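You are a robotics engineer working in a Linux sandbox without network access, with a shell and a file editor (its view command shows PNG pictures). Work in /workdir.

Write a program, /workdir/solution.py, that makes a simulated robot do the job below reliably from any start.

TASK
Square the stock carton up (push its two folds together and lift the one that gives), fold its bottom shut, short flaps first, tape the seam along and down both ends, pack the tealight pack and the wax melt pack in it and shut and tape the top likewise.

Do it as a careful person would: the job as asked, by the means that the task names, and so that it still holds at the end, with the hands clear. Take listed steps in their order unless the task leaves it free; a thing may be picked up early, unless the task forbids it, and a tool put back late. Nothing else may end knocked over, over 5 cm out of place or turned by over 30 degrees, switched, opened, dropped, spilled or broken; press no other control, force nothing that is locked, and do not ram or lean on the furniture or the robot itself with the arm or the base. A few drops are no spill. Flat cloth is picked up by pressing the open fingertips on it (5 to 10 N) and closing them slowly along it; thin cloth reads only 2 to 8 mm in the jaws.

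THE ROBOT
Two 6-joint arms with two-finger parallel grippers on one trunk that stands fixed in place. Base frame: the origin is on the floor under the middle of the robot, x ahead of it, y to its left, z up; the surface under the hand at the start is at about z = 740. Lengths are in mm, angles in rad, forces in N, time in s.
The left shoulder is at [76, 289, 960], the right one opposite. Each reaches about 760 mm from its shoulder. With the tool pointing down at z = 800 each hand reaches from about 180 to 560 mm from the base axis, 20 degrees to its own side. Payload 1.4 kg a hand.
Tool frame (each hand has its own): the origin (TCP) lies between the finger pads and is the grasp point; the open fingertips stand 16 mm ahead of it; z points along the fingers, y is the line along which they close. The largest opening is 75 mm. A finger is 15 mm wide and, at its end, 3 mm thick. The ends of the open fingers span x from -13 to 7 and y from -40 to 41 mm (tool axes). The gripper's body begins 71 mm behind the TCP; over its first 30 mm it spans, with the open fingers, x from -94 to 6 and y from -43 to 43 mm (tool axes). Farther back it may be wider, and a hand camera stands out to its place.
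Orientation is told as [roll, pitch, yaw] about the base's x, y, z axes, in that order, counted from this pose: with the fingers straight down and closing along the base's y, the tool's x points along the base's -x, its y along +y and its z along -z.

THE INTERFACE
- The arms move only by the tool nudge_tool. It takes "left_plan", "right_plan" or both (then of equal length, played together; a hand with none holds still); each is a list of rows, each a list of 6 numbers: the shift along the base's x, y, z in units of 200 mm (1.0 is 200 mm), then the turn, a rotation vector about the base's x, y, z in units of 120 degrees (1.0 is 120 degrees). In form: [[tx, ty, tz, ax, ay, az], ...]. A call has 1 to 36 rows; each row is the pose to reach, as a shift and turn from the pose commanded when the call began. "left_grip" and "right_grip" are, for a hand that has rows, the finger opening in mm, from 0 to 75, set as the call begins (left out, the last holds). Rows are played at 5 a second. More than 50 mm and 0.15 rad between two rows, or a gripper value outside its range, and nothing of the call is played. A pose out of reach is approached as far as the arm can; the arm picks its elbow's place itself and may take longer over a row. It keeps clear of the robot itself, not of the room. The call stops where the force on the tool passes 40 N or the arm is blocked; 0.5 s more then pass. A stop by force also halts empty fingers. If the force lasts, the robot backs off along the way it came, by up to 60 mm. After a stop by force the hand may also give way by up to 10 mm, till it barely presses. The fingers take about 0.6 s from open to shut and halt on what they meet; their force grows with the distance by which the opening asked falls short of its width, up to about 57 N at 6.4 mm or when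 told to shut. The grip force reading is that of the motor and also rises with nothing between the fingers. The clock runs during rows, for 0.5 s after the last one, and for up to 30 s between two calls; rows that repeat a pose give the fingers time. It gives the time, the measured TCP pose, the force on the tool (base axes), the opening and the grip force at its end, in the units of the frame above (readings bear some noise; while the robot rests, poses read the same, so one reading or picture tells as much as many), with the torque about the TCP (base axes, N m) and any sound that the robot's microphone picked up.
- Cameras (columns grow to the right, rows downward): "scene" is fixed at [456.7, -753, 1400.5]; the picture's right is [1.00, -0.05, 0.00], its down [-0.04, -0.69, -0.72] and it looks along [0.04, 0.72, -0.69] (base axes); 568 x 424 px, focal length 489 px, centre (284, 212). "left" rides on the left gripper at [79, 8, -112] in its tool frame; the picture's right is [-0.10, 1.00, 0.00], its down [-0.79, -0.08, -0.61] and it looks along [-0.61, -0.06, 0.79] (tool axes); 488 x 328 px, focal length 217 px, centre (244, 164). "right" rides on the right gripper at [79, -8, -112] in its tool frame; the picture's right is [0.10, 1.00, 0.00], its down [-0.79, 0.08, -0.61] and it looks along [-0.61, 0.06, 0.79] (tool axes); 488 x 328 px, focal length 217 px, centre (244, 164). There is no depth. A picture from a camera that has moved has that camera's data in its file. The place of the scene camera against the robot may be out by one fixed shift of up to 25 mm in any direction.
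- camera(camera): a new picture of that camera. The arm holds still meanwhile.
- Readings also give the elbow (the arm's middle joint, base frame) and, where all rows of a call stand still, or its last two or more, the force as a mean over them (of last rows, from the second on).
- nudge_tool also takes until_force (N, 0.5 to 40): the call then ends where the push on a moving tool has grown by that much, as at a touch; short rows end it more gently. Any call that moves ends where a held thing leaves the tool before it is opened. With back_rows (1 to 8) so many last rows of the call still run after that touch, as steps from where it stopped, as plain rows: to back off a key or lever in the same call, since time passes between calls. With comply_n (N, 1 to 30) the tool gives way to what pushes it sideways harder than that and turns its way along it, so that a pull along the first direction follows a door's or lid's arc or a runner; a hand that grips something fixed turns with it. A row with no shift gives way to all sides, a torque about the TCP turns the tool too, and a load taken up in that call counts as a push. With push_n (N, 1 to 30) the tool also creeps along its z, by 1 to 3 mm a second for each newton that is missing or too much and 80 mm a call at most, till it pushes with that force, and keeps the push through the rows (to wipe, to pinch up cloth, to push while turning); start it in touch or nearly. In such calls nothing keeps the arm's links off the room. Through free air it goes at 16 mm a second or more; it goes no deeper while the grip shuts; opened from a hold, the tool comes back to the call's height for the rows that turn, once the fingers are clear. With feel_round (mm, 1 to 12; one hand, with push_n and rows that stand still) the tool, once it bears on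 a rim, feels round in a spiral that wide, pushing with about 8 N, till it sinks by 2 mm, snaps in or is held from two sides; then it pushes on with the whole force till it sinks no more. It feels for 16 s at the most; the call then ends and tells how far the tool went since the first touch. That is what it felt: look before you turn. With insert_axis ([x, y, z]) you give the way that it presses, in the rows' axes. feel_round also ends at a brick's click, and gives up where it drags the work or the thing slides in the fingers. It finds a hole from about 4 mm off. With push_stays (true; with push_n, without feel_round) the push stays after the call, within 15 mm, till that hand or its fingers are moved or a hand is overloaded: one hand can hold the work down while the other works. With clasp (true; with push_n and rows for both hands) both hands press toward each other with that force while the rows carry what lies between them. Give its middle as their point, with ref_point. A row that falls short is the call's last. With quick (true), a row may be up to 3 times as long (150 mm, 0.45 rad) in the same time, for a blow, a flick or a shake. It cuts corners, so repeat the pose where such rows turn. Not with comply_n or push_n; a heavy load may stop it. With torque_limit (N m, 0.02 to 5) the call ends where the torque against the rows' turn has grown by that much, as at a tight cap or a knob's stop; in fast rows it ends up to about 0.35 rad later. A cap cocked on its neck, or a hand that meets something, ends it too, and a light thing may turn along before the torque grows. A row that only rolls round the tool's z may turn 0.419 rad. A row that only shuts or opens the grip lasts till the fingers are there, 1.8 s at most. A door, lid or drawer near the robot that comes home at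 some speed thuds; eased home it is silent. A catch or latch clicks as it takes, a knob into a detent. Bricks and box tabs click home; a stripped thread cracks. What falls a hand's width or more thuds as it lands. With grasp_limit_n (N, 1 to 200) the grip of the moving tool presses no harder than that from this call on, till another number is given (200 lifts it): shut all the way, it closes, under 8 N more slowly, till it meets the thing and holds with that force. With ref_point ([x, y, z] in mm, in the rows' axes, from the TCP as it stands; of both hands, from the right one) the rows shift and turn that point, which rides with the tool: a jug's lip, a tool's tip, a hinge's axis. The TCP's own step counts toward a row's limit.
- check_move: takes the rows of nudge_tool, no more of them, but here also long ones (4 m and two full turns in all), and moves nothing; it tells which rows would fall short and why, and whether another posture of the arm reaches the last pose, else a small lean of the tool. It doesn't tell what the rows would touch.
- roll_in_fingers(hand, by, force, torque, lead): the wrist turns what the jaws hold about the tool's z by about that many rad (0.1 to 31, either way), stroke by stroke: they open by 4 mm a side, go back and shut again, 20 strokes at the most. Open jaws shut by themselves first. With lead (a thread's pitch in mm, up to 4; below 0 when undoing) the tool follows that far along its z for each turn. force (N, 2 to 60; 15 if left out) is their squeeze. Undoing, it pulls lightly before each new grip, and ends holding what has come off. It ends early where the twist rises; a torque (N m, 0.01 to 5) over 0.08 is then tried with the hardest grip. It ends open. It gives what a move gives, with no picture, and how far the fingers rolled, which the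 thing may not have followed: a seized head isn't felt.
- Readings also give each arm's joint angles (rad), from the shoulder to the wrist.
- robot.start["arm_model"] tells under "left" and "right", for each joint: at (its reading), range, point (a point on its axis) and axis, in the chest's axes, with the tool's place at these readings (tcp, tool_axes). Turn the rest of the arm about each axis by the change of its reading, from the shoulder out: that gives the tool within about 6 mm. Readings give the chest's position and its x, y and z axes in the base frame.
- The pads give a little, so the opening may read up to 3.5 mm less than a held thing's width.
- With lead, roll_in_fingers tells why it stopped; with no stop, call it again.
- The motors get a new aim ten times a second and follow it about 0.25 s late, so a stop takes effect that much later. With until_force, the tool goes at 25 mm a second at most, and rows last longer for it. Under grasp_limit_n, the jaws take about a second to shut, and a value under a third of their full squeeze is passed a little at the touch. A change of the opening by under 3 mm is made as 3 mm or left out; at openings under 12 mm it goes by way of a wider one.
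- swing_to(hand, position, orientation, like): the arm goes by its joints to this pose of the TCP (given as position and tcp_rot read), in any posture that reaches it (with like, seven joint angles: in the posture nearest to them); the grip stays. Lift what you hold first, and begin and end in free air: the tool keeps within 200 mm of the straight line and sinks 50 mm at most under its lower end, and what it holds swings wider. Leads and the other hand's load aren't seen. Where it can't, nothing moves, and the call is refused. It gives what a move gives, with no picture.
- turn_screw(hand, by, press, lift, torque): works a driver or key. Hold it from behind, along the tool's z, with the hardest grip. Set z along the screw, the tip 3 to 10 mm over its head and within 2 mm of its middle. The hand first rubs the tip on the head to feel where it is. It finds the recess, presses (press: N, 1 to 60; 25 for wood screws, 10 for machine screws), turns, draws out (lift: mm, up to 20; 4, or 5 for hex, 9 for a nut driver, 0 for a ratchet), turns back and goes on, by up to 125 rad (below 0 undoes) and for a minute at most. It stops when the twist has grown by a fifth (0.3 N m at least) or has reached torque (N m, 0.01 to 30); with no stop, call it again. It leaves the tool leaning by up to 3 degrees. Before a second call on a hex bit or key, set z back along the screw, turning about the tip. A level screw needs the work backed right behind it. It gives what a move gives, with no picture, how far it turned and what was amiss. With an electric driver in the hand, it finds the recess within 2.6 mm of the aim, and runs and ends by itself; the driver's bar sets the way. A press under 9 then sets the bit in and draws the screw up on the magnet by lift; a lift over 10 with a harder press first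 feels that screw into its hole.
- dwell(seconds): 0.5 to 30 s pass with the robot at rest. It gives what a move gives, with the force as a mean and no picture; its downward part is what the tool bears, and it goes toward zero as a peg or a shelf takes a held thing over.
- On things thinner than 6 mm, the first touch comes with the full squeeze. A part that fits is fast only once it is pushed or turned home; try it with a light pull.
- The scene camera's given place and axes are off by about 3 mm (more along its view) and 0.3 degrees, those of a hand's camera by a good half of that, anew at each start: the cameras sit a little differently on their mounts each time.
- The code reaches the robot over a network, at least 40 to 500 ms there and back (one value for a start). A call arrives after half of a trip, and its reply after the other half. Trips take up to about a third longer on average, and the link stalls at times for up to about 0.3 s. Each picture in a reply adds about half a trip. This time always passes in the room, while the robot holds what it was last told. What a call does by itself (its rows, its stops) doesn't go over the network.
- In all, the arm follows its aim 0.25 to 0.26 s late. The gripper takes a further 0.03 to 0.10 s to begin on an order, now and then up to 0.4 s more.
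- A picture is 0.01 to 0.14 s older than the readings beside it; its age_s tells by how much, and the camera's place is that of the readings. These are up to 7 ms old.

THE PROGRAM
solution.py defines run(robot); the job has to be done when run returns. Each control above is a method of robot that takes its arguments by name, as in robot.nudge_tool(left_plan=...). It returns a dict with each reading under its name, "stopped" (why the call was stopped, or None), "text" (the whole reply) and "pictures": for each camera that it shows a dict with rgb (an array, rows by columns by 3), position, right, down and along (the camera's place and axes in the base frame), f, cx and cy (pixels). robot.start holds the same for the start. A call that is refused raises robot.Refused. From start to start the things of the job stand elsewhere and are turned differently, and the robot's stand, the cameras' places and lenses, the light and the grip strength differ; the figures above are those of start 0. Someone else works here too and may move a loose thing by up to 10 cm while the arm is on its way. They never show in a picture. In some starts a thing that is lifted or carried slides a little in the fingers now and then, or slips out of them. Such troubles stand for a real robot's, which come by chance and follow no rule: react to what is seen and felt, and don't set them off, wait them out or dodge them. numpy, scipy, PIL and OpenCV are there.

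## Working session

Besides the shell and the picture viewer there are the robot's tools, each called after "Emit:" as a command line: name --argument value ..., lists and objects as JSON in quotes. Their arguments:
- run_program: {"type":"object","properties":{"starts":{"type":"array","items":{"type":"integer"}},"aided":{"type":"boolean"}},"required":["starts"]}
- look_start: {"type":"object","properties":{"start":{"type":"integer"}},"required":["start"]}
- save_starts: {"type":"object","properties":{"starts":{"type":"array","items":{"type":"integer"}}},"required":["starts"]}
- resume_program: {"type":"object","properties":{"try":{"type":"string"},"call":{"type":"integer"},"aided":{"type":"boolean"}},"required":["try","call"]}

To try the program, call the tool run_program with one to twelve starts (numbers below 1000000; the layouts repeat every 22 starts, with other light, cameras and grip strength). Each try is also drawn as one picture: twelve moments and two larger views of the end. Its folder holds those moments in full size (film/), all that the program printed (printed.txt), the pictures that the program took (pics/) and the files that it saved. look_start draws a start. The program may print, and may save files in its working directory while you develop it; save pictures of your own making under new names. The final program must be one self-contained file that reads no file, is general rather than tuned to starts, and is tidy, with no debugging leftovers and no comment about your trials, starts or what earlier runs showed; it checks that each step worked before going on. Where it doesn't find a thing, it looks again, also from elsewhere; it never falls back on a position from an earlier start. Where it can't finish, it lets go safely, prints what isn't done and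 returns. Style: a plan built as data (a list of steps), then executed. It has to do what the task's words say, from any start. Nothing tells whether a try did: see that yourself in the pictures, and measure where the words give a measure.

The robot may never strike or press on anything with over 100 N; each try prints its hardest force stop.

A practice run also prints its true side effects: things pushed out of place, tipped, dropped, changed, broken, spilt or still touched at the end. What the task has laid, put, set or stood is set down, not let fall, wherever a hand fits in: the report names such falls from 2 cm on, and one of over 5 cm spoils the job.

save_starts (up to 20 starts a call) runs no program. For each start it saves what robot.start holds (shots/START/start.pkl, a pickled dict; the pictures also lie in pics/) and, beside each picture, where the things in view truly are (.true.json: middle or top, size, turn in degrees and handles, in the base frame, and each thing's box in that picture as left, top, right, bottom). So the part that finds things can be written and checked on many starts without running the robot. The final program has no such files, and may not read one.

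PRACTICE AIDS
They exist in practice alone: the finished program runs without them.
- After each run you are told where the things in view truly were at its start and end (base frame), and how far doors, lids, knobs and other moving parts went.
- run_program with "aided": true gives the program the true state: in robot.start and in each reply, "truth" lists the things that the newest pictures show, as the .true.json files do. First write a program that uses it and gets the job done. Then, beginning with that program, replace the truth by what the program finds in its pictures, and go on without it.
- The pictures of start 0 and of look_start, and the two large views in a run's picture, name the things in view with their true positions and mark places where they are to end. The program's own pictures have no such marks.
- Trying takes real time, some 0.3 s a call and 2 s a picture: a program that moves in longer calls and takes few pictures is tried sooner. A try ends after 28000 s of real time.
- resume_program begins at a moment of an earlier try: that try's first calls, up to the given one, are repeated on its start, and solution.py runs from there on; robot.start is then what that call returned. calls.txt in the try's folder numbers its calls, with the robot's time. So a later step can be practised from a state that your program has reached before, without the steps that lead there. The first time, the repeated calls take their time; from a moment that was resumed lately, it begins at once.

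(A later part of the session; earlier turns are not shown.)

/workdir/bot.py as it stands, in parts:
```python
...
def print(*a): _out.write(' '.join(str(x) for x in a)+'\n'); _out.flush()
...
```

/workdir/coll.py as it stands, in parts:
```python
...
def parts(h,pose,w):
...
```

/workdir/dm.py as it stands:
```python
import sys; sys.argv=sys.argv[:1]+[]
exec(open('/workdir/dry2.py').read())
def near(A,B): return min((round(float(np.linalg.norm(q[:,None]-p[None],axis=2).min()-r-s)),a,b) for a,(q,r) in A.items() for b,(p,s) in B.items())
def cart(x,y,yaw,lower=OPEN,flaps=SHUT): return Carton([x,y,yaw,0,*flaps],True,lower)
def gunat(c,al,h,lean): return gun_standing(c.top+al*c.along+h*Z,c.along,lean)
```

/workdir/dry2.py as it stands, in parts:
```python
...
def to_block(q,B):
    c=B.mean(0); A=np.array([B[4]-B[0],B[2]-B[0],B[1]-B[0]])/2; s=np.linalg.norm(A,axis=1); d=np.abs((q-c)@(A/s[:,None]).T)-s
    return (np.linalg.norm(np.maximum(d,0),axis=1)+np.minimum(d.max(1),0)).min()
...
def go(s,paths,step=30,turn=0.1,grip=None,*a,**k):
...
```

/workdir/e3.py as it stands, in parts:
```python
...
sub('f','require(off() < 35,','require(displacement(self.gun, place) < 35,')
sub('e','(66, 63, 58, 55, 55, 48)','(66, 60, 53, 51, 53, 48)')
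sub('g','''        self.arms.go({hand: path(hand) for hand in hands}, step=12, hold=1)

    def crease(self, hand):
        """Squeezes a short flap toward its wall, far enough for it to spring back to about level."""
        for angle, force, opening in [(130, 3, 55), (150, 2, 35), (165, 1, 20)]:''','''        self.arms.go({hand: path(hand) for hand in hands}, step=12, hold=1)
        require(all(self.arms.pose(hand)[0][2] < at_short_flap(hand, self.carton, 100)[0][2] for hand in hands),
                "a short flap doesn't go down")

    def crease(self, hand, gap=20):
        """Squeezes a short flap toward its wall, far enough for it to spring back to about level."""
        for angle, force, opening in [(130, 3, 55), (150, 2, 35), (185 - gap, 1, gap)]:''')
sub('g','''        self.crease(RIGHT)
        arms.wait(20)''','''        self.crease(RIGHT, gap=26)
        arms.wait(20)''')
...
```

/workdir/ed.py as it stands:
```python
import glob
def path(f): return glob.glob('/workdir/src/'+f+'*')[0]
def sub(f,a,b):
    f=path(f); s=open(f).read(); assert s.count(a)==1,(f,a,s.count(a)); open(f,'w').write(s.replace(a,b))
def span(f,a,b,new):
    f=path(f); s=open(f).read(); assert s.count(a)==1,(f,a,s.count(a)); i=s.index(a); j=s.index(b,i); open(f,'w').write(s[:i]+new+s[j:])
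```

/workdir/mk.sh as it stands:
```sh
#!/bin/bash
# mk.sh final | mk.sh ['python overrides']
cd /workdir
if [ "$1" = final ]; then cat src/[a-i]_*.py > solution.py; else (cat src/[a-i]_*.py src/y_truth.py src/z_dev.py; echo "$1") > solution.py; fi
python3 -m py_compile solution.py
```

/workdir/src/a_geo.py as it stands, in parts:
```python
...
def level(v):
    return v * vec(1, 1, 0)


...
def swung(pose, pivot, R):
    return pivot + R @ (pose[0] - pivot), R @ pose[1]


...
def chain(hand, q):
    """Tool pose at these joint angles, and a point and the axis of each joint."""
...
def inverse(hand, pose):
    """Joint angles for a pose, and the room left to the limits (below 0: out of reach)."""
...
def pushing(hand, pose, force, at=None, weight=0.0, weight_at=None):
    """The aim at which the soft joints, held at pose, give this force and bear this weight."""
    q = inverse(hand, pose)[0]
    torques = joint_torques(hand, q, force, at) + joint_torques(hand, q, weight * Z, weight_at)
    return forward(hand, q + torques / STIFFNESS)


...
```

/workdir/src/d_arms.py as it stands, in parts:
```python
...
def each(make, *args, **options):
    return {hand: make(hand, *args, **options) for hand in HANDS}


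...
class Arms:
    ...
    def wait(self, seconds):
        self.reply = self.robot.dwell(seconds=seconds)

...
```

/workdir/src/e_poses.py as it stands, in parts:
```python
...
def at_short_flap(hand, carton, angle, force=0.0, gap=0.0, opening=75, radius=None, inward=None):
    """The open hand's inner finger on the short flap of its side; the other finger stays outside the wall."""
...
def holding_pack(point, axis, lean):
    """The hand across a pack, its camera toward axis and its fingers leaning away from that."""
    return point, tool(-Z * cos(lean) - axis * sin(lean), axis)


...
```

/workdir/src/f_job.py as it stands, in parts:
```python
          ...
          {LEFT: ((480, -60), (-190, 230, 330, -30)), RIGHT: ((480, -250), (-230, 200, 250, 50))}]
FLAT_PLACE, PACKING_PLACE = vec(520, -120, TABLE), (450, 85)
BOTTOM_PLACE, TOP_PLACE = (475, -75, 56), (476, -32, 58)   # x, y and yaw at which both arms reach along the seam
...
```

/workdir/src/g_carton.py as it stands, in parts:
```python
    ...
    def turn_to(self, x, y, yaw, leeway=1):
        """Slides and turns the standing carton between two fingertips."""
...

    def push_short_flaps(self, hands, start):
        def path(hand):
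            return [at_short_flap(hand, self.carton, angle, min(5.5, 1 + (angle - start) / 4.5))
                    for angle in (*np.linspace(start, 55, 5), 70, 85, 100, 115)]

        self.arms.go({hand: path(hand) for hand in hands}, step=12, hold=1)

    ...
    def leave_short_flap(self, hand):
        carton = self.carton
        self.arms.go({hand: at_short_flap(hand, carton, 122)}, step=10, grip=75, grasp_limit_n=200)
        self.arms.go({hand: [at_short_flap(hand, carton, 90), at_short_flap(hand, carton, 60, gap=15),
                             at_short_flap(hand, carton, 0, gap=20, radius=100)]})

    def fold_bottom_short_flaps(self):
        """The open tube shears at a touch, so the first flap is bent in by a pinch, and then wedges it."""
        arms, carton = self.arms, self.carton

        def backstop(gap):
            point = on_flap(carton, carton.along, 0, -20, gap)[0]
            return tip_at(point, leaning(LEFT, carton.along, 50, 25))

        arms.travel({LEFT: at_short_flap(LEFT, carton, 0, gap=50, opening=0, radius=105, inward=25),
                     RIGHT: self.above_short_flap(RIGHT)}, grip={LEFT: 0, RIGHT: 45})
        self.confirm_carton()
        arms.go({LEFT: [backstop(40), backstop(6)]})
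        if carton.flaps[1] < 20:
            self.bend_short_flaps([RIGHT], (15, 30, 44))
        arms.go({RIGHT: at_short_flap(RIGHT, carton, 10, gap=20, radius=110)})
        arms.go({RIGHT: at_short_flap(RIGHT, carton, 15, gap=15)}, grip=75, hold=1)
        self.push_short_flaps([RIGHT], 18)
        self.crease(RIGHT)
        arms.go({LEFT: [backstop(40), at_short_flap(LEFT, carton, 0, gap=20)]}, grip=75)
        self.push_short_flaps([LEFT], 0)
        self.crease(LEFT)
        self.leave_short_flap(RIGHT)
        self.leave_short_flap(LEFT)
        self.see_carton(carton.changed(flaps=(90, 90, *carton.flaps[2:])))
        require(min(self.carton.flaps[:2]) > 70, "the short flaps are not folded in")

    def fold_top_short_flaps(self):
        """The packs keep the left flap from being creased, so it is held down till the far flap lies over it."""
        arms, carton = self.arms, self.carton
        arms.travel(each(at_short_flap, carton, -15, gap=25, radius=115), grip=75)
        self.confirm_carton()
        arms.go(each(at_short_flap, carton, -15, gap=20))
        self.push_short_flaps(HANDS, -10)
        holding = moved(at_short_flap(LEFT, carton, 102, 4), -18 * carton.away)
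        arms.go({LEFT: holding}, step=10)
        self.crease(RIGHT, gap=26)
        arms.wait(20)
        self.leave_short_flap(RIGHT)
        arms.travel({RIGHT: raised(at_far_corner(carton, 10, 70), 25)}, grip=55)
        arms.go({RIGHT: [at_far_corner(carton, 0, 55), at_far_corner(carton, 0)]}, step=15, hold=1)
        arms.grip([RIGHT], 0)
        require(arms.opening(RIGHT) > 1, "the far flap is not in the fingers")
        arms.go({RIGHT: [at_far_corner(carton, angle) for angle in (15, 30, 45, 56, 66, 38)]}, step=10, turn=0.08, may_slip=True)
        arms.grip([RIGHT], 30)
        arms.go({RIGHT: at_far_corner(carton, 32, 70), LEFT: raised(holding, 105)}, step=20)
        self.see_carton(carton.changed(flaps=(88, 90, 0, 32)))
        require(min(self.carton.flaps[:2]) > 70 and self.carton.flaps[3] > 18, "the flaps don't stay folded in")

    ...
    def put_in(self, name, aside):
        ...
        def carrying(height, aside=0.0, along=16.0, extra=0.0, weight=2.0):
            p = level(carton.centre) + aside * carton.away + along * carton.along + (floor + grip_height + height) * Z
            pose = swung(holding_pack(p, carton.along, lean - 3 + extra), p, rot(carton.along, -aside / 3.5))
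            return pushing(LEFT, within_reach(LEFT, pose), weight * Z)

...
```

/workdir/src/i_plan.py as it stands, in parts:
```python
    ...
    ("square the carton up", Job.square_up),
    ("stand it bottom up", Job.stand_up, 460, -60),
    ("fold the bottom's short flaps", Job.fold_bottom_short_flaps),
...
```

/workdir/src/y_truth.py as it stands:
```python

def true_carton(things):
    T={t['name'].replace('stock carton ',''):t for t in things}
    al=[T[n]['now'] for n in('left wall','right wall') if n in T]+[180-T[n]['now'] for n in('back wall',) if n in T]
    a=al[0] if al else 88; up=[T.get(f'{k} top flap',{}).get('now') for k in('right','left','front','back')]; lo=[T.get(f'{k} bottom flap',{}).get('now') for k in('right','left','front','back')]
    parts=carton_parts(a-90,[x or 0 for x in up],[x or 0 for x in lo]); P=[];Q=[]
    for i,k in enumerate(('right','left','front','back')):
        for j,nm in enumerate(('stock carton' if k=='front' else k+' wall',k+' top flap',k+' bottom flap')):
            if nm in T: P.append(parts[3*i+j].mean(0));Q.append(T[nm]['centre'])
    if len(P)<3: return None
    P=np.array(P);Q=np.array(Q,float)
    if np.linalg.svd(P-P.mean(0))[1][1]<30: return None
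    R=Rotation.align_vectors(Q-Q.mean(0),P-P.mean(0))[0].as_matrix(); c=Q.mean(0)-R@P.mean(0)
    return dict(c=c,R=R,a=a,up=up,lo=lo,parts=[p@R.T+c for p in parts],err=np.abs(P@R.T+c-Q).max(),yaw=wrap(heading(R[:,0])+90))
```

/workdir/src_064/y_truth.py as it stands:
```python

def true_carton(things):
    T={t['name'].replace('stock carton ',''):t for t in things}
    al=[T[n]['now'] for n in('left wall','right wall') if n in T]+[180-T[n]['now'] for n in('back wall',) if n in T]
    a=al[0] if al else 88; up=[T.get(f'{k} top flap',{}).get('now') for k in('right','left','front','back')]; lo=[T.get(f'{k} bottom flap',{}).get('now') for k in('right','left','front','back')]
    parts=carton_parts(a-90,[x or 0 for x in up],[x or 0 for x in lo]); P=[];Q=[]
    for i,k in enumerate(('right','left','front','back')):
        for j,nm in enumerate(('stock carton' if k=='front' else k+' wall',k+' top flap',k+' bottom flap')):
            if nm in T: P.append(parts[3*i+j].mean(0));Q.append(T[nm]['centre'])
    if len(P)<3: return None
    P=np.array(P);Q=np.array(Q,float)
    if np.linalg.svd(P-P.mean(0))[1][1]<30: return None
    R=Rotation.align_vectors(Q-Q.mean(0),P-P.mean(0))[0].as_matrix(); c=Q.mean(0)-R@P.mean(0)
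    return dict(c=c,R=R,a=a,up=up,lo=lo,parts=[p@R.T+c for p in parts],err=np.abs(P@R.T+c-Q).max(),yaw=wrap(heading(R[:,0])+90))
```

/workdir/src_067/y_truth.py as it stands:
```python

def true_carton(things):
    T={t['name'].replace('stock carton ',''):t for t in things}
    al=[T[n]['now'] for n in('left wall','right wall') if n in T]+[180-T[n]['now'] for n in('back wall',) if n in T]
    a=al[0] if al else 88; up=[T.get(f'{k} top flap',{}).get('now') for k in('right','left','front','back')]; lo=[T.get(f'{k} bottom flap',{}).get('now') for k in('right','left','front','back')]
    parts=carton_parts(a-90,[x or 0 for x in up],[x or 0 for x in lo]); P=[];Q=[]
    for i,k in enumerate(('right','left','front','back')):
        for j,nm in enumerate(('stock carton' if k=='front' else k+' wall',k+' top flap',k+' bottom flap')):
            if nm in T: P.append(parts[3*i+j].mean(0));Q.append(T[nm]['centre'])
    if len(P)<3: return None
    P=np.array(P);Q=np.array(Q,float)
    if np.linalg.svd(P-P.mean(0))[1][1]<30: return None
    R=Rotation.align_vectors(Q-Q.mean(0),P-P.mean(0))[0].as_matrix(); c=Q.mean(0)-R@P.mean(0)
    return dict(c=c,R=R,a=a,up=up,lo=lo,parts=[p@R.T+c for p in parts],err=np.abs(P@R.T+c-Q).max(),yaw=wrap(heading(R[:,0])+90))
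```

```bash
cd /workdir && cat > t6.py <<'E'
exec(open('/workdir/dm.py').read())
c=cart(450,90,-5,SHUT,(-12,-12,0,0))
names=[a+b for a in 'LRNF' for b in ('wall','flap','lo')]
def carrying(height,aside,roll,gh,along=16,lean=0,extra=0):
    p=level(c.centre)+aside*c.away+along*c.along+(747+gh+height)*Z
    return swung(holding_pack(p,c.along,lean-3+extra),p,rot(c.along,roll))
for nm,aside,gh,w in(('tea',31,35,56),('wax',-29,31,64)):
  for roll in (0,3,5,8.3,11):
    pose=carrying(2,aside,-np.sign(aside)*roll,gh); P=parts(LEFT,pose,w)
    d=sorted((round(to_block(q,B)-r),a,n) for a,(q,r) in P.items() for n,B in zip(names,c.parts) if 'lo' not in n)
    J=chain(LEFT,inverse(LEFT,pose)[0])[1]
    print(nm,roll,round(inverse(LEFT,pose)[1],2),d[:6],np.round([(J[k]-c.centre)@c.away for k in (3,4)]),np.round(J[3:5,2]))
E
python3 t6.py; grep -n "leant" -r runs/*/out.txt | cut -c1-40 | cut -d: -f1 | uniq -c
```

```text
tea 0 0.44 [(1, 'fing', 'Fflap'), (2, 'fing', 'Fwall'), (6, 'body', 'Fflap'), (7, 'body', 'Fwall'), (11, 'cam', 'Lflap'), (16, 'motor', 'Fflap')] [33. 31.] [1022.  948.]
tea 3 0.55 [(5, 'fing', 'Fflap'), (5, 'fing', 'Fwall'), (10, 'body', 'Fflap'), (11, 'cam', 'Lflap'), (12, 'body', 'Fwall'), (16, 'tip', 'Fwall')] [21. 22.] [1022.  948.]
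tea 5 0.62 [(7, 'fing', 'Fflap'), (8, 'fing', 'Fwall'), (11, 'cam', 'Lflap'), (12, 'body', 'Fflap'), (14, 'body', 'Fwall'), (16, 'tip', 'Fwall')] [13. 17.] [1021.  947.]
tea 8.3 0.73 [(11, 'cam', 'Lflap'), (11, 'fing', 'Fflap'), (11, 'fing', 'Fwall'), (15, 'tip', 'Fwall'), (16, 'body', 'Fflap'), (19, 'body', 'Fwall')] [0. 7.] [1020.  946.]
tea 11 0.81 [(11, 'cam', 'Lflap'), (14, 'fing', 'Fflap'), (15, 'fing', 'Fwall'), (15, 'tip', 'Fwall'), (19, 'body', 'Fflap'), (22, 'rod', 'Lflap')] [-10.  -0.] [1018.  945.]
wax 0 0.68 [(-1, 'fing', 'Nflap'), (-1, 'fing', 'Nwall'), (8, 'body', 'Nflap'), (8, 'body', 'Nwall'), (11, 'cam', 'Lflap'), (14, 'tip', 'Nwall')] [-27. -29.] [1018.  944.]
wax 3 0.6 [(3, 'fing', 'Nflap'), (3, 'fing', 'Nwall'), (10, 'cam', 'Lflap'), (12, 'body', 'Nflap'), (12, 'body', 'Nwall'), (14, 'tip', 'Nwall')] [-16. -20.] [1017.  944.]
wax 5 0.55 [(5, 'fing', 'Nflap'), (5, 'fing', 'Nwall'), (10, 'cam', 'Lflap'), (14, 'body', 'Nflap'), (14, 'body', 'Nwall'), (14, 'tip', 'Nwall')] [ -8. -15.] [1017.  943.]
wax 8.3 0.46 [(9, 'fing', 'Nflap'), (9, 'fing', 'Nwall'), (10, 'cam', 'Lflap'), (14, 'tip', 'Nwall'), (18, 'body', 'Nflap'), (19, 'body', 'Nwall')] [ 5. -5.] [1015.  942.]
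wax 11 0.38 [(10, 'cam', 'Lflap'), (12, 'fing', 'Nflap'), (13, 'fing', 'Nwall'), (13, 'tip', 'Nwall'), (21, 'body', 'Nflap'), (21, 'rod', 'Lflap')] [15.  2.] [1013.  941.]
      2 runs/032_start9/out.txt
      3 runs/048_start9/out.txt
      3 runs/049_start9/out.txt
      1 runs/064_start9/out.txt
      1 runs/065_start1/out.txt
      1 runs/065_start2/out.txt
      1 runs/065_start6/out.txt
      1 runs/065_start7/out.txt
      4 runs/068_start11/out.txt
```

```bash
cd /workdir && for d in runs/067_start* runs/068_start*; do awk '/^== 12/{n++} /^== 13/{n=0} n>=1' $d/out.txt | grep -E 'put_in' | tail -3 | head -1 | cut -c1-150 ; done 2>/dev/null | sed -E 's/  \. put_in:[0-9]+ c[0-9]+ t[0-9]+//'; grep -h "leant" runs/06[45]*/out.txt | sed -E 's/ \|.*box/ box/' | cut -c1-150
```

```text
 |L(481,107,787) e(-1,1,3) F(2,-2,5) w44.8/27 box(463,89)-5 a88 -12/-12/1/2 
 |L(489,105,785) e(-3,3,1) F(-0,-1,2) w44.1/24 box(456,91)-4 a88 -12/-12/1/1 
 |L(481,106,785) e(-1,2,1) F(3,-2,4) w44.6/26 box(462,91)-3 a88 -12/-12/0/1 
 |L(483,104,788) e(-2,2,4) F(1,-0,3) w43.5/26 box(456,88)-5 a88 -12/-12/1/1 
 |L(486,86,788) e(-2,1,4) F(-1,-0,5) w44.0/26 box(456,75)-4 a88 -12/-12/0/1 
 |L(487,104,791) e(-1,1,7) F(1,-2,4) w44.8/24 box(467,94)-5 a88 -12/-12/1/1 
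 |L(478,105,787) e(-3,3,3) F(-3,1,4) w44.8/26 box(448,84)-5 a88 -12/-12/1/1 
 |L(479,114,788) e(-1,1,4) F(0,0,5) w44.7/25 box(452,96)-6 a88 -12/-12/0/1 
 |L(486,103,788) e(-0,1,4) F(2,-3,4) w44.6/28 box(456,86)-4 a88 -12/-12/0/1 
 |L(478,98,785) e(-3,2,1) F(-2,2,4) w44.8/24 box(466,83)-4 a88 -12/-12/1/1 
 |L(477,111,784) e(-3,2,-0) F(-1,-0,4) w44.7/29 box(445,90)-5 a88 -12/-12/1/1 
  . carry_back:1489 c375 t743 |R(688,-132,1108) e(4,-3,-43) F(-16,0,-9) w21.8/56 read(-170,-3,67)-6 true(-184,-32,61)-6 tilt93 the left forearm leant 
  . carry_back:1491 c389 t748 |R(674,-132,1108) e(4,-2,-44) F(-12,-1,-7) w21.8/58 read(-169,-3,67)-6 true(-159,2,60)-7 tilt91 the left forearm leant o
  . carry_back:1491 c424 t799 |R(681,-117,1108) e(1,-1,-43) F(-14,-1,-9) w21.8/60 read(-166,-3,67)-6 true(-157,-2,66)-7 tilt91 the left forearm leant 
  . carry_back:1491 c378 t855 |R(283,199,1147) e(0,0,0) F(-16,-15,-6) w21.9/60 read(214,56,114)32 true(215,27,105)33 tilt92 brushed out of reach right
  . carry_back:1491 c410 t794 |R(682,-125,1107) e(4,-4,-44) F(-17,-1,-9) w21.8/59 read(-171,-3,66)-6 true(-237,-63,60)-5 tilt86 the left forearm leant
```

```bash
cd /workdir && cp -r src src_068 && cat > e6.py <<'E'
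from ed import *
span('g','    def push_short_flaps(','    def crease(','''    def push_short_flaps(self, hands, start, most=5.5, radius=None, backed=False):
        """Pushes short flaps in from this angle on; if backed, the right hand pushes as hard against the left one."""
        stages = [(angle, min(most, 1 + (angle - start) / 4.5)) for angle in (*np.linspace(start, 55, 5), 70, 85, 100, 115)]
        paths = {hand: [at_short_flap(hand, self.carton, *stage, radius=radius) for stage in stages] for hand in hands}
        if backed:
            paths[RIGHT] = [pushing(RIGHT, self.arms.aim[RIGHT], force * max(cos(angle), 0) * self.carton.along)
                            for angle, force in stages]
        self.arms.go(paths, step=12, hold=1)

''')
sub('g','''        self.push_short_flaps([LEFT], 0)
        self.crease(LEFT)
        self.leave_short_flap(RIGHT)
''','''        self.push_short_flaps([LEFT], 0, backed=True)
        self.crease(LEFT)
        self.leave_short_flap(RIGHT)
        arms.wait(6)
''')
sub('g','''so the first flap is bent in by a pinch, and then wedges it."""
        arms, carton''','''so the first flap is bent in by a pinch, and then wedges it."""
        self.turn_to(*FOLDING_PLACE, 0, leeway=2)
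        arms, carton''')
sub('g','''        arms.go(each(at_short_flap, carton, -15, gap=20))
        self.push_short_flaps(HANDS, -10)
''','''        arms.go(each(at_short_flap, carton, -15, gap=20, radius=51))
        self.push_short_flaps(HANDS, -10, most=6.0, radius=51)
''')
sub('g','self.crease(RIGHT, gap=26)','self.crease(RIGHT, gap=23)')
sub('g','rot(carton.along, -aside / 3.5)','rot(carton.along, -aside / 4 - 2.5)')
sub('e','(66, 60, 53, 51, 53, 48)','(66, 62, 53, 51, 53, 48)')
sub('f','FLAT_PLACE, PACKING_PLACE = vec(520, -120, TABLE), (450, 85)','FLAT_PLACE, FOLDING_PLACE, PACKING_PLACE = vec(520, -120, TABLE), (460, -60), (450, 85)')
sub('i','Job.stand_up, 460, -60)','Job.stand_up, *FOLDING_PLACE)')
E
python3 e6.py && GAP=60 python3 dry2.py 12 18 2>&1 | cut -c1-220 | head -40; ./mk.sh 'TRUST_TAPE=False'
```

```text
12  2 slide_flat:self.arms.travel(each(tip, 0, 80), grip=0) {'arms': 53}
12  5 stand_up:arms.travel(each(pinch, 0, 30, 156, 15, centre=here)) {'l tip-carton': 8, 'r tip-carton': 6, 'l fing-carton': 7, 'r fing-carton': 2}
12 10 stand_up:arms.travel(each(pinch, 0, 30, 156, 15, centre=here)) {'l tip-carton': 8, 'r tip-carton': 5, 'l fing-carton': 8, 'r fing-carton': 1}
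12 14 sc:return point - R @ vec(0, across, 16), R {'r tip-carton': 10}
12 calls 312 rows 2745
18 calls 315 rows 2792
```

Emit:
run_program --starts '[11,12,16,17,18,19,20,21]' --aided true

```text
start 11: the program ran to its end; ended at 447 s after 264 calls; force stops 0; side effects: none; picture: runs/070_start11/film.png
truly, at the start (base frame, mm): tealight pack middle [363.0, 115.0, 760.0], turned 99.0 degrees; stock carton inside top [494.0, -140.0, 823.0], turned -113.0 degrees; wax melt pack middle [600.0, 87.0, 758.0], turned -24.0 degrees; stock carton back bottom flap middle [389.0, -269.0, 751.0], turned to 0.0 degrees (shut 90.0, open 0.0); stock carton right bottom flap middle [381.0, -299.0, 745.0], turned to -0.0 degrees (shut 90.0, open 0.0); stock carton back wall middle [473.0, -305.0, 751.0], turned to 178.0 degrees (shut 90.0, open 0.0); stock carton right wall middle [462.0, -333.0, 745.0], turned to 2.0 degrees (shut 90.0, open 0.0); stock carton front bottom flap middle [451.0, -122.0, 742.0], turned to 0.0 degrees (shut 90.0, open 0.0); stock carton left bottom flap middle [466.0, -96.0, 748.0], turned to 0.0 degrees (shut 90.0, open 0.0); stock carton back top flap middle [558.0, -340.0, 751.0], turned to 0.0 degrees (shut 90.0, open 0.0); stock carton right top flap middle [542.0, -366.0, 745.0], turned to -0.0 degrees (shut 90.0, open 0.0); stock carton left wall middle [547.0, -129.0, 748.0], turned to 2.0 degrees (shut 90.0, open 0.0); stock carton front top flap middle [619.0, -192.0, 742.0], turned to 0.0 degrees (shut 90.0, open 0.0); stock carton left top flap middle [627.0, -163.0, 748.0], turned to 0.0 degrees (shut 90.0, open 0.0)
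truly, at the end (base frame, mm): stock carton middle [407.0, -155.0, 871.0], turned -37.0 degrees; tealight pack middle [412.0, 418.0, 760.0], turned 179.0 degrees; stock carton inside top [456.0, -90.0, 916.0], turned -37.0 degrees; stock carton front bottom flap middle [427.0, -129.0, 947.0], turned to 52.4 degrees (shut 90.0, open 0.0); stock carton right bottom flap middle [517.0, -133.0, 914.0], turned to 96.5 degrees (shut 90.0, open 0.0); stock carton left bottom flap middle [401.0, -50.0, 914.0], turned to 96.2 degrees (shut 90.0, open 0.0); stock carton front top flap middle [408.0, -154.0, 780.0], turned to 1.1 degrees (shut 90.0, open 0.0); stock carton right wall middle [548.0, -159.0, 871.0], turned to 87.7 degrees (shut 90.0, open 0.0); stock carton left wall middle [370.0, -24.0, 871.0], turned to 87.7 degrees (shut 90.0, open 0.0); stock carton back bottom flap middle [505.0, -36.0, 962.0], turned to 13.6 degrees (shut 90.0, open 0.0); stock carton right top flap middle [548.0, -159.0, 784.0], turned to 0.0 degrees (shut 90.0, open 0.0); stock carton back wall middle [511.0, -28.0, 871.0], turned to 92.3 degrees (shut 90.0, open 0.0); stock carton left top flap middle [370.0, -24.0, 784.0], turned to -0.0 degrees (shut 90.0, open 0.0); stock carton back top flap middle [511.0, -27.0, 780.0], turned to -1.3 degrees (shut 90.0, open 0.0)
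truly, parts that move: stock carton back bottom flap turns from 90 (shut) to 0 (open) degrees: 0 at the start, 0 to 13.6 on the way, 13.6 at the end; stock carton right bottom flap turns from 90 (shut) to 0 (open) degrees: -0 at the start, -5.2 to 159.6 on the way, 96.5 at the end; stock carton back wall turns from 90 (shut) to 0 (open) degrees: 178 at the start, 45 to 178 on the way, 92.3 at the end; stock carton right wall turns from 90 (shut) to 0 (open) degrees: 2 at the start, 2 to 135 on the way, 87.7 at the end; stock carton front bottom flap turns from 90 (shut) to 0 (open) degrees: 0 at the start, -1.5 to 90.4 on the way, 52.4 at the end; stock carton left bottom flap turns from 90 (shut) to 0 (open) degrees: 0 at the start, -2.1 to 159.4 on the way, 96.2 at the end; stock carton back top flap turns from 90 (shut) to 0 (open) degrees: 0 at the start, -4.3 to 2.2 on the way, -1.3 at the end; stock carton right top flap turns from 90 (shut) to 0 (open) degrees: -0 at the start, -0 to -0 on the way, 0 at the end
Could not set the packs aside: something is in the fingers' way
Could not fold the bottom's long flaps: the long flaps are not folded in
Could not fold the bottom's long flaps: the long flaps are not folded in
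Could not fold the bottom's long flaps: the long flaps are not folded in
Could not fold the bottom's long flaps: the long flaps are not folded in
Not done: fold the bottom's long flaps; tape the bottom; lay the carton on its side; stand it on its bottom; spread the top's short flaps; pack the tealight pack; pack the wax melt pack; fold the top's short flaps; fold the top's long flaps; tape the top; put the tape gun back

start 12: the program ran to its end; ended at 910 s after 468 calls; force stops 0; side effects: wk wax melts was dropped, not set down; wax melt pack was let fall 15 cm into its place; picture: runs/070_start12/film.png
truly, at the start (base frame, mm): stock carton middle [501.0, 32.0, 742.0], turned -92.0 degrees; tealight pack middle [516.0, 253.0, 760.0], turned 102.0 degrees; stock carton inside top [456.0, 34.0, 823.0], turned -92.0 degrees; wax melt pack middle [708.0, 231.0, 758.0], turned -140.0 degrees; stock carton back bottom flap middle [403.0, -124.0, 751.0], turned to 0.0 degrees (shut 90.0, open 0.0); stock carton front bottom flap middle [409.0, 36.0, 742.0], turned to 0.0 degrees (shut 90.0, open 0.0); stock carton back wall middle [494.0, -128.0, 751.0], turned to 178.0 degrees (shut 90.0, open 0.0); stock carton left bottom flap middle [415.0, 66.0, 748.0], turned to 0.0 degrees (shut 90.0, open 0.0); stock carton left wall middle [502.0, 62.0, 748.0], turned to 2.0 degrees (shut 90.0, open 0.0); stock carton back top flap middle [586.0, -131.0, 751.0], turned to 0.0 degrees (shut 90.0, open 0.0); stock carton front top flap middle [592.0, 28.0, 742.0], turned to 0.0 degrees (shut 90.0, open 0.0); stock carton left top flap middle [589.0, 59.0, 748.0], turned to 0.0 degrees (shut 90.0, open 0.0)
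truly, at the end (base frame, mm): stock carton middle [518.0, 137.0, 792.0], turned -114.0 degrees; wax melt pack middle [406.0, 178.0, 774.0], turned 80.0 degrees; stock carton back top flap middle [364.0, 197.0, 884.0], turned to -1.0 degrees (shut 90.0, open 0.0); stock carton left top flap middle [471.0, 232.0, 836.0], turned to 94.1 degrees (shut 90.0, open 0.0); stock carton back wall middle [365.0, 197.0, 792.0], turned to 92.4 degrees (shut 90.0, open 0.0); stock carton right top flap middle [411.0, 101.0, 853.0], turned to 70.5 degrees (shut 90.0, open 0.0); stock carton left wall middle [486.0, 270.0, 792.0], turned to 87.6 degrees (shut 90.0, open 0.0); stock carton front top flap middle [514.0, 139.0, 884.0], turned to 5.6 degrees (shut 90.0, open 0.0); stock carton right wall middle [396.0, 65.0, 792.0], turned to 87.5 degrees (shut 90.0, open 0.0); stock carton right bottom flap middle [411.0, 103.0, 745.0], turned to 89.7 degrees (shut 90.0, open 0.0); blue tape gun middle [609.0, -445.0, 769.0], turned 10.0 degrees
truly, parts that move: stock carton back bottom flap turns from 90 (shut) to 0 (open) degrees: 0 at the start, 0 to 90.5 on the way, 90 at the end; stock carton front bottom flap turns from 90 (shut) to 0 (open) degrees: 0 at the start, -1.5 to 90.6 on the way, 90 at the end; stock carton back wall turns from 90 (shut) to 0 (open) degrees: 178 at the start, 45 to 178 on the way, 92.4 at the end; stock carton left bottom flap turns from 90 (shut) to 0 (open) degrees: 0 at the start, -5.6 to 157.1 on the way, 89.7 at the end; stock carton left wall turns from 90 (shut) to 0 (open) degrees: 2 at the start, 2 to 135 on the way, 87.6 at the end; stock carton back top flap turns from 90 (shut) to 0 (open) degrees: 0 at the start, -3 to 3.1 on the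 way, -1 at the end; stock carton front top flap turns from 90 (shut) to 0 (open) degrees: 0 at the start, -0.5 to 16.4 on the way, 5.6 at the end; stock carton left top flap turns from 90 (shut) to 0 (open) degrees: 0 at the start, -18.4 to 117 on the way, 94.1 at the end
Could not pack the tealight pack: something is in the fingers' way
Could not pack the wax melt pack: the wax melt pack is not in the carton
Could not fold the top's short flaps: the flaps don't stay folded in
Could not fold the top's short flaps: the flaps don't stay folded in
Could not fold the top's short flaps: the flaps don't stay folded in
Could not fold the top's short flaps: the flaps don't stay folded in
Not done: fold the top's short flaps; fold the top's long flaps; tape the top; put the tape gun back

start 16: the program ran to its end; ended at 846 s after 415 calls; force stops 0; side effects: none; picture: runs/070_start16/film.png
truly, at the start (base frame, mm): stock carton middle [437.0, -45.0, 742.0], turned -77.0 degrees; tealight pack middle [560.0, 274.0, 760.0], turned -148.0 degrees; stock carton inside top [394.0, -54.0, 823.0], turned -77.0 degrees; wax melt pack middle [542.0, 145.0, 758.0], turned 109.0 degrees; stock carton left bottom flap middle [346.0, -34.0, 748.0], turned to 0.0 degrees (shut 90.0, open 0.0); stock carton front bottom flap middle [348.0, -65.0, 742.0], turned to 0.0 degrees (shut 90.0, open 0.0); stock carton back bottom flap middle [384.0, -221.0, 751.0], turned to 0.0 degrees (shut 90.0, open 0.0); stock carton left wall middle [431.0, -15.0, 748.0], turned to 2.0 degrees (shut 90.0, open 0.0); stock carton right bottom flap middle [394.0, -249.0, 745.0], turned to -0.0 degrees (shut 90.0, open 0.0); stock carton back wall middle [473.0, -201.0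, 751.0], turned to 178.0 degrees (shut 90.0, open 0.0); stock carton right wall middle [479.0, -230.0, 745.0], turned to 2.0 degrees (shut 90.0, open 0.0); stock carton left top flap middle [516.0, 4.0, 748.0], turned to 0.0 degrees (shut 90.0, open 0.0); stock carton front top flap middle [527.0, -25.0, 742.0], turned to 0.0 degrees (shut 90.0, open 0.0); stock carton back top flap middle [562.0, -181.0, 751.0], turned to 0.0 degrees (shut 90.0, open 0.0); stock carton right top flap middle [565.0, -211.0, 745.0], turned to -0.0 degrees (shut 90.0, open 0.0)
truly, at the end (base frame, mm): stock carton middle [551.0, -26.0, 792.0], turned -88.0 degrees; stock carton right top flap middle [471.0, -104.0, 837.0], turned to 92.6 degrees (shut 90.0, open 0.0); stock carton right wall middle [474.0, -144.0, 792.0], turned to 87.6 degrees (shut 90.0, open 0.0); stock carton back top flap middle [428.0, -38.0, 843.0], turned to 90.2 degrees (shut 90.0, open 0.0); stock carton left wall middle [465.0, 79.0, 792.0], turned to 87.6 degrees (shut 90.0, open 0.0); stock carton back wall middle [388.0, -39.0, 792.0], turned to 92.4 degrees (shut 90.0, open 0.0); stock carton left top flap middle [468.0, 39.0, 839.0], turned to 90.0 degrees (shut 90.0, open 0.0); stock carton front top flap middle [510.0, -28.0, 843.0], turned to 90.3 degrees (shut 90.0, open 0.0); blue tape gun middle [501.0, -495.0, 769.0], turned 9.0 degrees
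truly, parts that move: stock carton left bottom flap turns from 90 (shut) to 0 (open) degrees: 0 at the start, -2.3 to 158.9 on the way, 89.7 at the end; stock carton front bottom flap turns from 90 (shut) to 0 (open) degrees: 0 at the start, -1.5 to 90.5 on the way, 90 at the end; stock carton back bottom flap turns from 90 (shut) to 0 (open) degrees: 0 at the start, 0 to 90.5 on the way, 90 at the end; stock carton left wall turns from 90 (shut) to 0 (open) degrees: 2 at the start, 2 to 135 on the way, 87.6 at the end; stock carton right bottom flap turns from 90 (shut) to 0 (open) degrees: -0 at the start, -2 to 159.4 on the way, 89.7 at the end; stock carton back wall turns from 90 (shut) to 0 (open) degrees: 178 at the start, 45 to 178 on the way, 92.4 at the end; stock carton right wall turns from 90 (shut) to 0 (open) degrees: 2 at the start, 2 to 135 on the way, 87.6 at the end; stock carton left top flap turns from 90 (shut) to 0 (open) degrees: 0 at the start, -17.8 to 117.1 on the way, 90 at the end

start 17: the program ran to its end; ended at 1092 s after 522 calls; force stops 0; side effects: none; picture: runs/070_start17/film.png
truly, at the start (base frame, mm): stock carton middle [454.0, -121.0, 742.0], turned -117.0 degrees; tealight pack middle [345.0, 75.0, 760.0], turned -157.0 degrees; stock carton inside top [415.0, -101.0, 823.0], turned -117.0 degrees; wax melt pack middle [528.0, 133.0, 758.0], turned 154.0 degrees; stock carton back bottom flap middle [300.0, -222.0, 751.0], turned to 0.0 degrees (shut 90.0, open 0.0); stock carton back wall middle [381.0, -264.0, 751.0], turned to 178.0 degrees (shut 90.0, open 0.0); stock carton front bottom flap middle [373.0, -80.0, 742.0], turned to 0.0 degrees (shut 90.0, open 0.0); stock carton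 back top flap middle [462.0, -305.0, 751.0], turned to 0.0 degrees (shut 90.0, open 0.0); stock carton left bottom flap middle [390.0, -55.0, 748.0], turned to 0.0 degrees (shut 90.0, open 0.0); stock carton left wall middle [468.0, -95.0, 748.0], turned to 2.0 degrees (shut 90.0, open 0.0); stock carton front top flap middle [535.0, -163.0, 742.0], turned to 0.0 degrees (shut 90.0, open 0.0); stock carton left top flap middle [546.0, -134.0, 748.0], turned to 0.0 degrees (shut 90.0, open 0.0); blue tape gun middle [452.0, -591.0, 769.0], turned 10.0 degrees
truly, at the end (base frame, mm): stock carton middle [548.0, -32.0, 792.0], turned -89.0 degrees; stock carton right top flap middle [466.0, -109.0, 836.0], turned to 94.8 degrees (shut 90.0, open 0.0); stock carton right wall middle [468.0, -149.0, 792.0], turned to 87.6 degrees (shut 90.0, open 0.0); stock carton back top flap middle [425.0, -41.0, 843.0], turned to 90.2 degrees (shut 90.0, open 0.0); stock carton left wall middle [464.0, 75.0, 792.0], turned to 87.6 degrees (shut 90.0, open 0.0); stock carton left top flap middle [466.0, 34.0, 839.0], turned to 90.0 degrees (shut 90.0, open 0.0); stock carton back wall middle [384.0, -42.0, 792.0], turned to 92.4 degrees (shut 90.0, open 0.0); stock carton front top flap middle [507.0, -33.0, 843.0], turned to 90.3 degrees (shut 90.0, open 0.0); blue tape gun middle [453.0, -592.0, 769.0], turned 9.0 degrees
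truly, parts that move: stock carton back bottom flap turns from 90 (shut) to 0 (open) degrees: 0 at the start, 0 to 90.5 on the way, 90 at the end; stock carton back wall turns from 90 (shut) to 0 (open) degrees: 178 at the start, 45 to 178 on the way, 92.4 at the end; stock carton front bottom flap turns from 90 (shut) to 0 (open) degrees: 0 at the start, -1.5 to 90.5 on the way, 90 at the end; stock carton back top flap turns from 90 (shut) to 0 (open) degrees: 0 at the start, -1.9 to 90.4 on the way, 90.2 at the end; stock carton left bottom flap turns from 90 (shut) to 0 (open) degrees: 0 at the start, -1.1 to 160.8 on the way, 89.7 at the end; stock carton left wall turns from 90 (shut) to 0 (open) degrees: 2 at the start, 2 to 135 on the way, 87.6 at the end; stock carton front top flap turns from 90 (shut) to 0 (open) degrees: 0 at the start, -2.2 to 90.3 on the way, 90.3 at the end; stock carton left top flap turns from 90 (shut) to 0 (open) degrees: 0 at the start, -17.4 to 121.3 on the way, 90 at the end
Could not lay the tape gun ready: stopped in row 8 (right hand): the held thing left the tool; the commanded pose is now the measured one
Could not tape the top: the tape doesn't cover the seam and both ends

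start 18: the program ran to its end; ended at 854 s after 457 calls; force stops 0; side effects: none; picture: runs/070_start18/film.png
truly, at the start (base frame, mm): stock carton middle [408.0, -108.0, 742.0], turned 16.0 degrees; tealight pack middle [451.0, 261.0, 760.0], turned -166.0 degrees; stock carton inside top [421.0, -151.0, 823.0], turned 16.0 degrees; wax melt pack middle [483.0, 146.0, 758.0], turned 62.0 degrees; stock carton left wall middle [379.0, -117.0, 748.0], turned to 2.0 degrees (shut 90.0, open 0.0); stock carton left top flap middle [354.0, -33.0, 748.0], turned to 0.0 degrees (shut 90.0, open 0.0); stock carton left bottom flap middle [404.0, -200.0, 748.0], turned to 0.0 degrees (shut 90.0, open 0.0); stock carton front top flap middle [382.0, -20.0, 742.0], turned to 0.0 degrees (shut 90.0, open 0.0); stock carton front bottom flap middle [434.0, -196.0, 742.0], turned to 0.0 degrees (shut 90.0, open 0.0); stock carton back wall middle [561.0, -63.0, 751.0], turned to 178.0 degrees (shut 90.0, open 0.0); stock carton back top flap middle [536.0, 25.0, 751.0], turned to 0.0 degrees (shut 90.0, open 0.0); stock carton back bottom flap middle [587.0, -151.0, 751.0], turned to 0.0 degrees (shut 90.0, open 0.0); stock carton right top flap middle [566.0, 29.0, 745.0], turned to -0.0 degrees (shut 90.0, open 0.0)
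truly, at the end (base frame, mm): stock carton middle [553.0, -31.0, 792.0], turned -88.0 degrees; stock carton right top flap middle [471.0, -108.0, 837.0], turned to 93.0 degrees (shut 90.0, open 0.0); stock carton right wall middle [474.0, -149.0, 792.0], turned to 87.6 degrees (shut 90.0, open 0.0); stock carton back top flap middle [430.0, -41.0, 843.0], turned to 90.2 degrees (shut 90.0, open 0.0); blue tape gun middle [454.0, -493.0, 769.0], turned 10.0 degrees; stock carton back wall middle [389.0, -42.0, 792.0], turned to 92.4 degrees (shut 90.0, open 0.0); stock carton left wall middle [468.0, 75.0, 792.0], turned to 87.6 degrees (shut 90.0, open 0.0); stock carton left top flap middle [471.0, 34.0, 839.0], turned to 90.0 degrees (shut 90.0, open 0.0); stock carton front top flap middle [512.0, -32.0, 843.0], turned to 90.3 degrees (shut 90.0, open 0.0)
truly, parts that move: stock carton left wall turns from 90 (shut) to 0 (open) degrees: 2 at the start, 2 to 135 on the way, 87.6 at the end; stock carton left top flap turns from 90 (shut) to 0 (open) degrees: 0 at the start, -18 to 114.4 on the way, 90 at the end; stock carton left bottom flap turns from 90 (shut) to 0 (open) degrees: 0 at the start, -2.7 to 158.6 on the way, 89.7 at the end; stock carton front top flap turns from 90 (shut) to 0 (open) degrees: 0 at the start, -0.4 to 90.3 on the way, 90.3 at the end; stock carton front bottom flap turns from 90 (shut) to 0 (open) degrees: 0 at the start, -1.5 to 90.6 on the way, 90 at the end; stock carton back wall turns from 90 (shut) to 0 (open) degrees: 178 at the start, 45 to 178 on the way, 92.4 at the end; stock carton back top flap turns from 90 (shut) to 0 (open) degrees: 0 at the start, -2.1 to 90.4 on the way, 90.2 at the end; stock carton back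 bottom flap turns from 90 (shut) to 0 (open) degrees: 0 at the start, 0 to 90.5 on the way, 90 at the end

start 19: the program ran to its end; ended at 889 s after 438 calls; force stops 0; side effects: none; picture: runs/070_start19/film.png
truly, at the start (base frame, mm): tealight pack middle [506.0, 135.0, 760.0], turned -25.0 degrees; stock carton inside top [408.0, -249.0, 823.0], turned -69.0 degrees; wax melt pack middle [581.0, 7.0, 758.0], turned -163.0 degrees; stock carton back bottom flap middle [422.0, -415.0, 751.0], turned to 0.0 degrees (shut 90.0, open 0.0); stock carton right bottom flap middle [437.0, -442.0, 745.0], turned to -0.0 degrees (shut 90.0, open 0.0); stock carton front bottom flap middle [365.0, -266.0, 742.0], turned to 0.0 degrees (shut 90.0, open 0.0); stock carton left bottom flap middle [358.0, -236.0, 748.0], turned to 0.0 degrees (shut 90.0, open 0.0); stock carton back wall middle [508.0, -382.0, 751.0], turned to 178.0 degrees (shut 90.0, open 0.0); blue tape gun middle [502.0, -641.0, 769.0], turned 10.0 degrees; stock carton right wall middle [518.0, -411.0, 745.0], turned to 2.0 degrees (shut 90.0, open 0.0)
truly, at the end (base frame, mm): stock carton middle [558.0, -36.0, 792.0], turned -90.0 degrees; stock carton right top flap middle [474.0, -110.0, 836.0], turned to 94.7 degrees (shut 90.0, open 0.0); stock carton right wall middle [476.0, -150.0, 792.0], turned to 87.6 degrees (shut 90.0, open 0.0); stock carton back top flap middle [435.0, -41.0, 843.0], turned to 90.2 degrees (shut 90.0, open 0.0); stock carton left wall middle [477.0, 74.0, 792.0], turned to 87.6 degrees (shut 90.0, open 0.0); stock carton left top flap middle [479.0, 33.0, 839.0], turned to 90.0 degrees (shut 90.0, open 0.0); stock carton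 back wall middle [395.0, -41.0, 792.0], turned to 92.4 degrees (shut 90.0, open 0.0); stock carton front top flap middle [518.0, -35.0, 843.0], turned to 90.3 degrees (shut 90.0, open 0.0)
truly, parts that move: stock carton back bottom flap turns from 90 (shut) to 0 (open) degrees: 0 at the start, 0 to 90.5 on the way, 90 at the end; stock carton right bottom flap turns from 90 (shut) to 0 (open) degrees: -0 at the start, -1.9 to 163 on the way, 89.7 at the end; stock carton front bottom flap turns from 90 (shut) to 0 (open) degrees: 0 at the start, -1.5 to 90.5 on the way, 90 at the end; stock carton left bottom flap turns from 90 (shut) to 0 (open) degrees: 0 at the start, -0.2 to 161.3 on the way, 89.7 at the end; stock carton back wall turns from 90 (shut) to 0 (open) degrees: 178 at the start, 45 to 178 on the way, 92.4 at the end; stock carton right wall turns from 90 (shut) to 0 (open) degrees: 2 at the start, 2 to 135 on the way, 87.6 at the end; stock carton left wall turns from 90 (shut) to 0 (open) degrees: 2 at the start, 2 to 135 on the way, 87.6 at the end; stock carton back top flap turns from 90 (shut) to 0 (open) degrees: 0 at the start, -1.4 to 90.3 on the way, 90.2 at the end
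Could not pack the tealight pack: stopped in row 4 (left hand): the held thing left the tool; the commanded pose is now the measured one

start 20: the program ran to its end; ended at 875 s after 435 calls; force stops 0; side effects: none; picture: runs/070_start20/film.png
truly, at the start (base frame, mm): stock carton middle [511.0, -115.0, 742.0], turned -80.0 degrees; tealight pack middle [459.0, 174.0, 760.0], turned -77.0 degrees; stock carton inside top [467.0, -122.0, 823.0], turned -80.0 degrees; wax melt pack middle [617.0, 169.0, 758.0], turned 140.0 degrees; stock carton front bottom flap middle [421.0, -130.0, 742.0], turned to 0.0 degrees (shut 90.0, open 0.0); stock carton left bottom flap middle [420.0, -100.0, 748.0], turned to 0.0 degrees (shut 90.0, open 0.0); stock carton back bottom flap middle [448.0, -288.0, 751.0], turned to 0.0 degrees (shut 90.0, open 0.0); stock carton right bottom flap middle [457.0, -317.0, 745.0], turned to -0.0 degrees (shut 90.0, open 0.0); stock carton left wall middle [506.0, -85.0, 748.0], turned to 2.0 degrees (shut 90.0, open 0.0); stock carton back wall middle [538.0, -272.0, 751.0], turned to 178.0 degrees (shut 90.0, open 0.0); stock carton right wall middle [544.0, -302.0, 745.0], turned to 2.0 degrees (shut 90.0, open 0.0); stock carton left top flap middle [592.0, -70.0, 748.0], turned to 0.0 degrees (shut 90.0, open 0.0); stock carton front top flap middle [601.0, -99.0, 742.0], turned to 0.0 degrees (shut 90.0, open 0.0); stock carton back top flap middle [628.0, -257.0, 751.0], turned to 0.0 degrees (shut 90.0, open 0.0); stock carton right top flap middle [630.0, -287.0, 745.0], turned to -0.0 degrees (shut 90.0, open 0.0)
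truly, at the end (base frame, mm): stock carton middle [551.0, -29.0, 792.0], turned -88.0 degrees; stock carton right top flap middle [470.0, -107.0, 836.0], turned to 93.8 degrees (shut 90.0, open 0.0); stock carton right wall middle [473.0, -147.0, 792.0], turned to 87.6 degrees (shut 90.0, open 0.0); stock carton back top flap middle [428.0, -40.0, 843.0], turned to 90.2 degrees (shut 90.0, open 0.0); stock carton left wall middle [465.0, 77.0, 792.0], turned to 87.6 degrees (shut 90.0, open 0.0); stock carton back wall middle [388.0, -41.0, 792.0], turned to 92.4 degrees (shut 90.0, open 0.0); stock carton left top flap middle [468.0, 36.0, 839.0], turned to 90.0 degrees (shut 90.0, open 0.0); stock carton front top flap middle [510.0, -31.0, 843.0], turned to 90.3 degrees (shut 90.0, open 0.0); blue tape gun middle [552.0, -595.0, 769.0], turned 9.0 degrees
truly, parts that move: stock carton front bottom flap turns from 90 (shut) to 0 (open) degrees: 0 at the start, -1.5 to 90.5 on the way, 90 at the end; stock carton left bottom flap turns from 90 (shut) to 0 (open) degrees: 0 at the start, -1.4 to 157.7 on the way, 89.7 at the end; stock carton back bottom flap turns from 90 (shut) to 0 (open) degrees: 0 at the start, 0 to 90.5 on the way, 90 at the end; stock carton right bottom flap turns from 90 (shut) to 0 (open) degrees: -0 at the start, -2 to 161.4 on the way, 89.7 at the end; stock carton left wall turns from 90 (shut) to 0 (open) degrees: 2 at the start, 2 to 135 on the way, 87.6 at the end; stock carton back wall turns from 90 (shut) to 0 (open) degrees: 178 at the start, 45 to 178 on the way, 92.4 at the end; stock carton right wall turns from 90 (shut) to 0 (open) degrees: 2 at the start, 2 to 135 on the way, 87.6 at the end; stock carton left top flap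 turns from 90 (shut) to 0 (open) degrees: 0 at the start, -17.5 to 112.7 on the way, 90 at the end

start 21: the program ran to its end; ended at 914 s after 431 calls; force stops 0; side effects: none; picture: runs/070_start21/film.png
truly, at the start (base frame, mm): stock carton middle [494.0, -215.0, 742.0], turned -78.0 degrees; tealight pack middle [457.0, 21.0, 760.0], turned -123.0 degrees; stock carton inside top [451.0, -225.0, 823.0], turned -78.0 degrees; wax melt pack middle [620.0, 131.0, 758.0], turned -55.0 degrees; stock carton front bottom flap middle [405.0, -234.0, 742.0], turned to 0.0 degrees (shut 90.0, open 0.0); stock carton left bottom flap middle [403.0, -204.0, 748.0], turned to 0.0 degrees (shut 90.0, open 0.0); stock carton back bottom flap middle [438.0, -391.0, 751.0], turned to 0.0 degrees (shut 90.0, open 0.0); stock carton left wall middle [488.0, -186.0, 748.0], turned to 2.0 degrees (shut 90.0, open 0.0); stock carton back wall middle [528.0, -372.0, 751.0], turned to 178.0 degrees (shut 90.0, open 0.0); stock carton left top flap middle [574.0, -168.0, 748.0], turned to 0.0 degrees (shut 90.0, open 0.0); stock carton front top flap middle [584.0, -196.0, 742.0], turned to 0.0 degrees (shut 90.0, open 0.0); stock carton back top flap middle [617.0, -353.0, 751.0], turned to 0.0 degrees (shut 90.0, open 0.0); blue tape gun middle [502.0, -591.0, 769.0], turned 10.0 degrees
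truly, at the end (base frame, mm): stock carton middle [559.0, -43.0, 792.0], turned -93.0 degrees; stock carton right top flap middle [471.0, -113.0, 835.0], turned to 95.2 degrees (shut 90.0, open 0.0); stock carton right wall middle [471.0, -153.0, 792.0], turned to 87.6 degrees (shut 90.0, open 0.0); stock carton back top flap middle [436.0, -42.0, 843.0], turned to 90.2 degrees (shut 90.0, open 0.0); stock carton left wall middle [483.0, 70.0, 792.0], turned to 87.6 degrees (shut 90.0, open 0.0); stock carton left top flap middle [482.0, 29.0, 839.0], turned to 90.0 degrees (shut 90.0, open 0.0); stock carton back wall middle [395.0, -40.0, 792.0], turned to 92.4 degrees (shut 90.0, open 0.0); stock carton front top flap middle [518.0, -41.0, 843.0], turned to 90.3 degrees (shut 90.0, open 0.0); blue tape gun middle [500.0, -594.0, 769.0], turned 9.0 degrees
truly, parts that move: stock carton front bottom flap turns from 90 (shut) to 0 (open) degrees: 0 at the start, -1.2 to 90.5 on the way, 90 at the end; stock carton left bottom flap turns from 90 (shut) to 0 (open) degrees: 0 at the start, -1.3 to 159.6 on the way, 89.7 at the end; stock carton back bottom flap turns from 90 (shut) to 0 (open) degrees: 0 at the start, 0 to 90.5 on the way, 90 at the end; stock carton left wall turns from 90 (shut) to 0 (open) degrees: 2 at the start, 2 to 135 on the way, 87.6 at the end; stock carton back wall turns from 90 (shut) to 0 (open) degrees: 178 at the start, 45 to 178 on the way, 92.4 at the end; stock carton left top flap turns from 90 (shut) to 0 (open) degrees: 0 at the start, -17.9 to 121.8 on the way, 90 at the end; stock carton front top flap turns from 90 (shut) to 0 (open) degrees: 0 at the start, 0 to 90.3 on the way, 90.3 at the end; stock carton back top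 flap turns from 90 (shut) to 0 (open) degrees: 0 at the start, -1.4 to 90.4 on the way, 90.2 at the end
```

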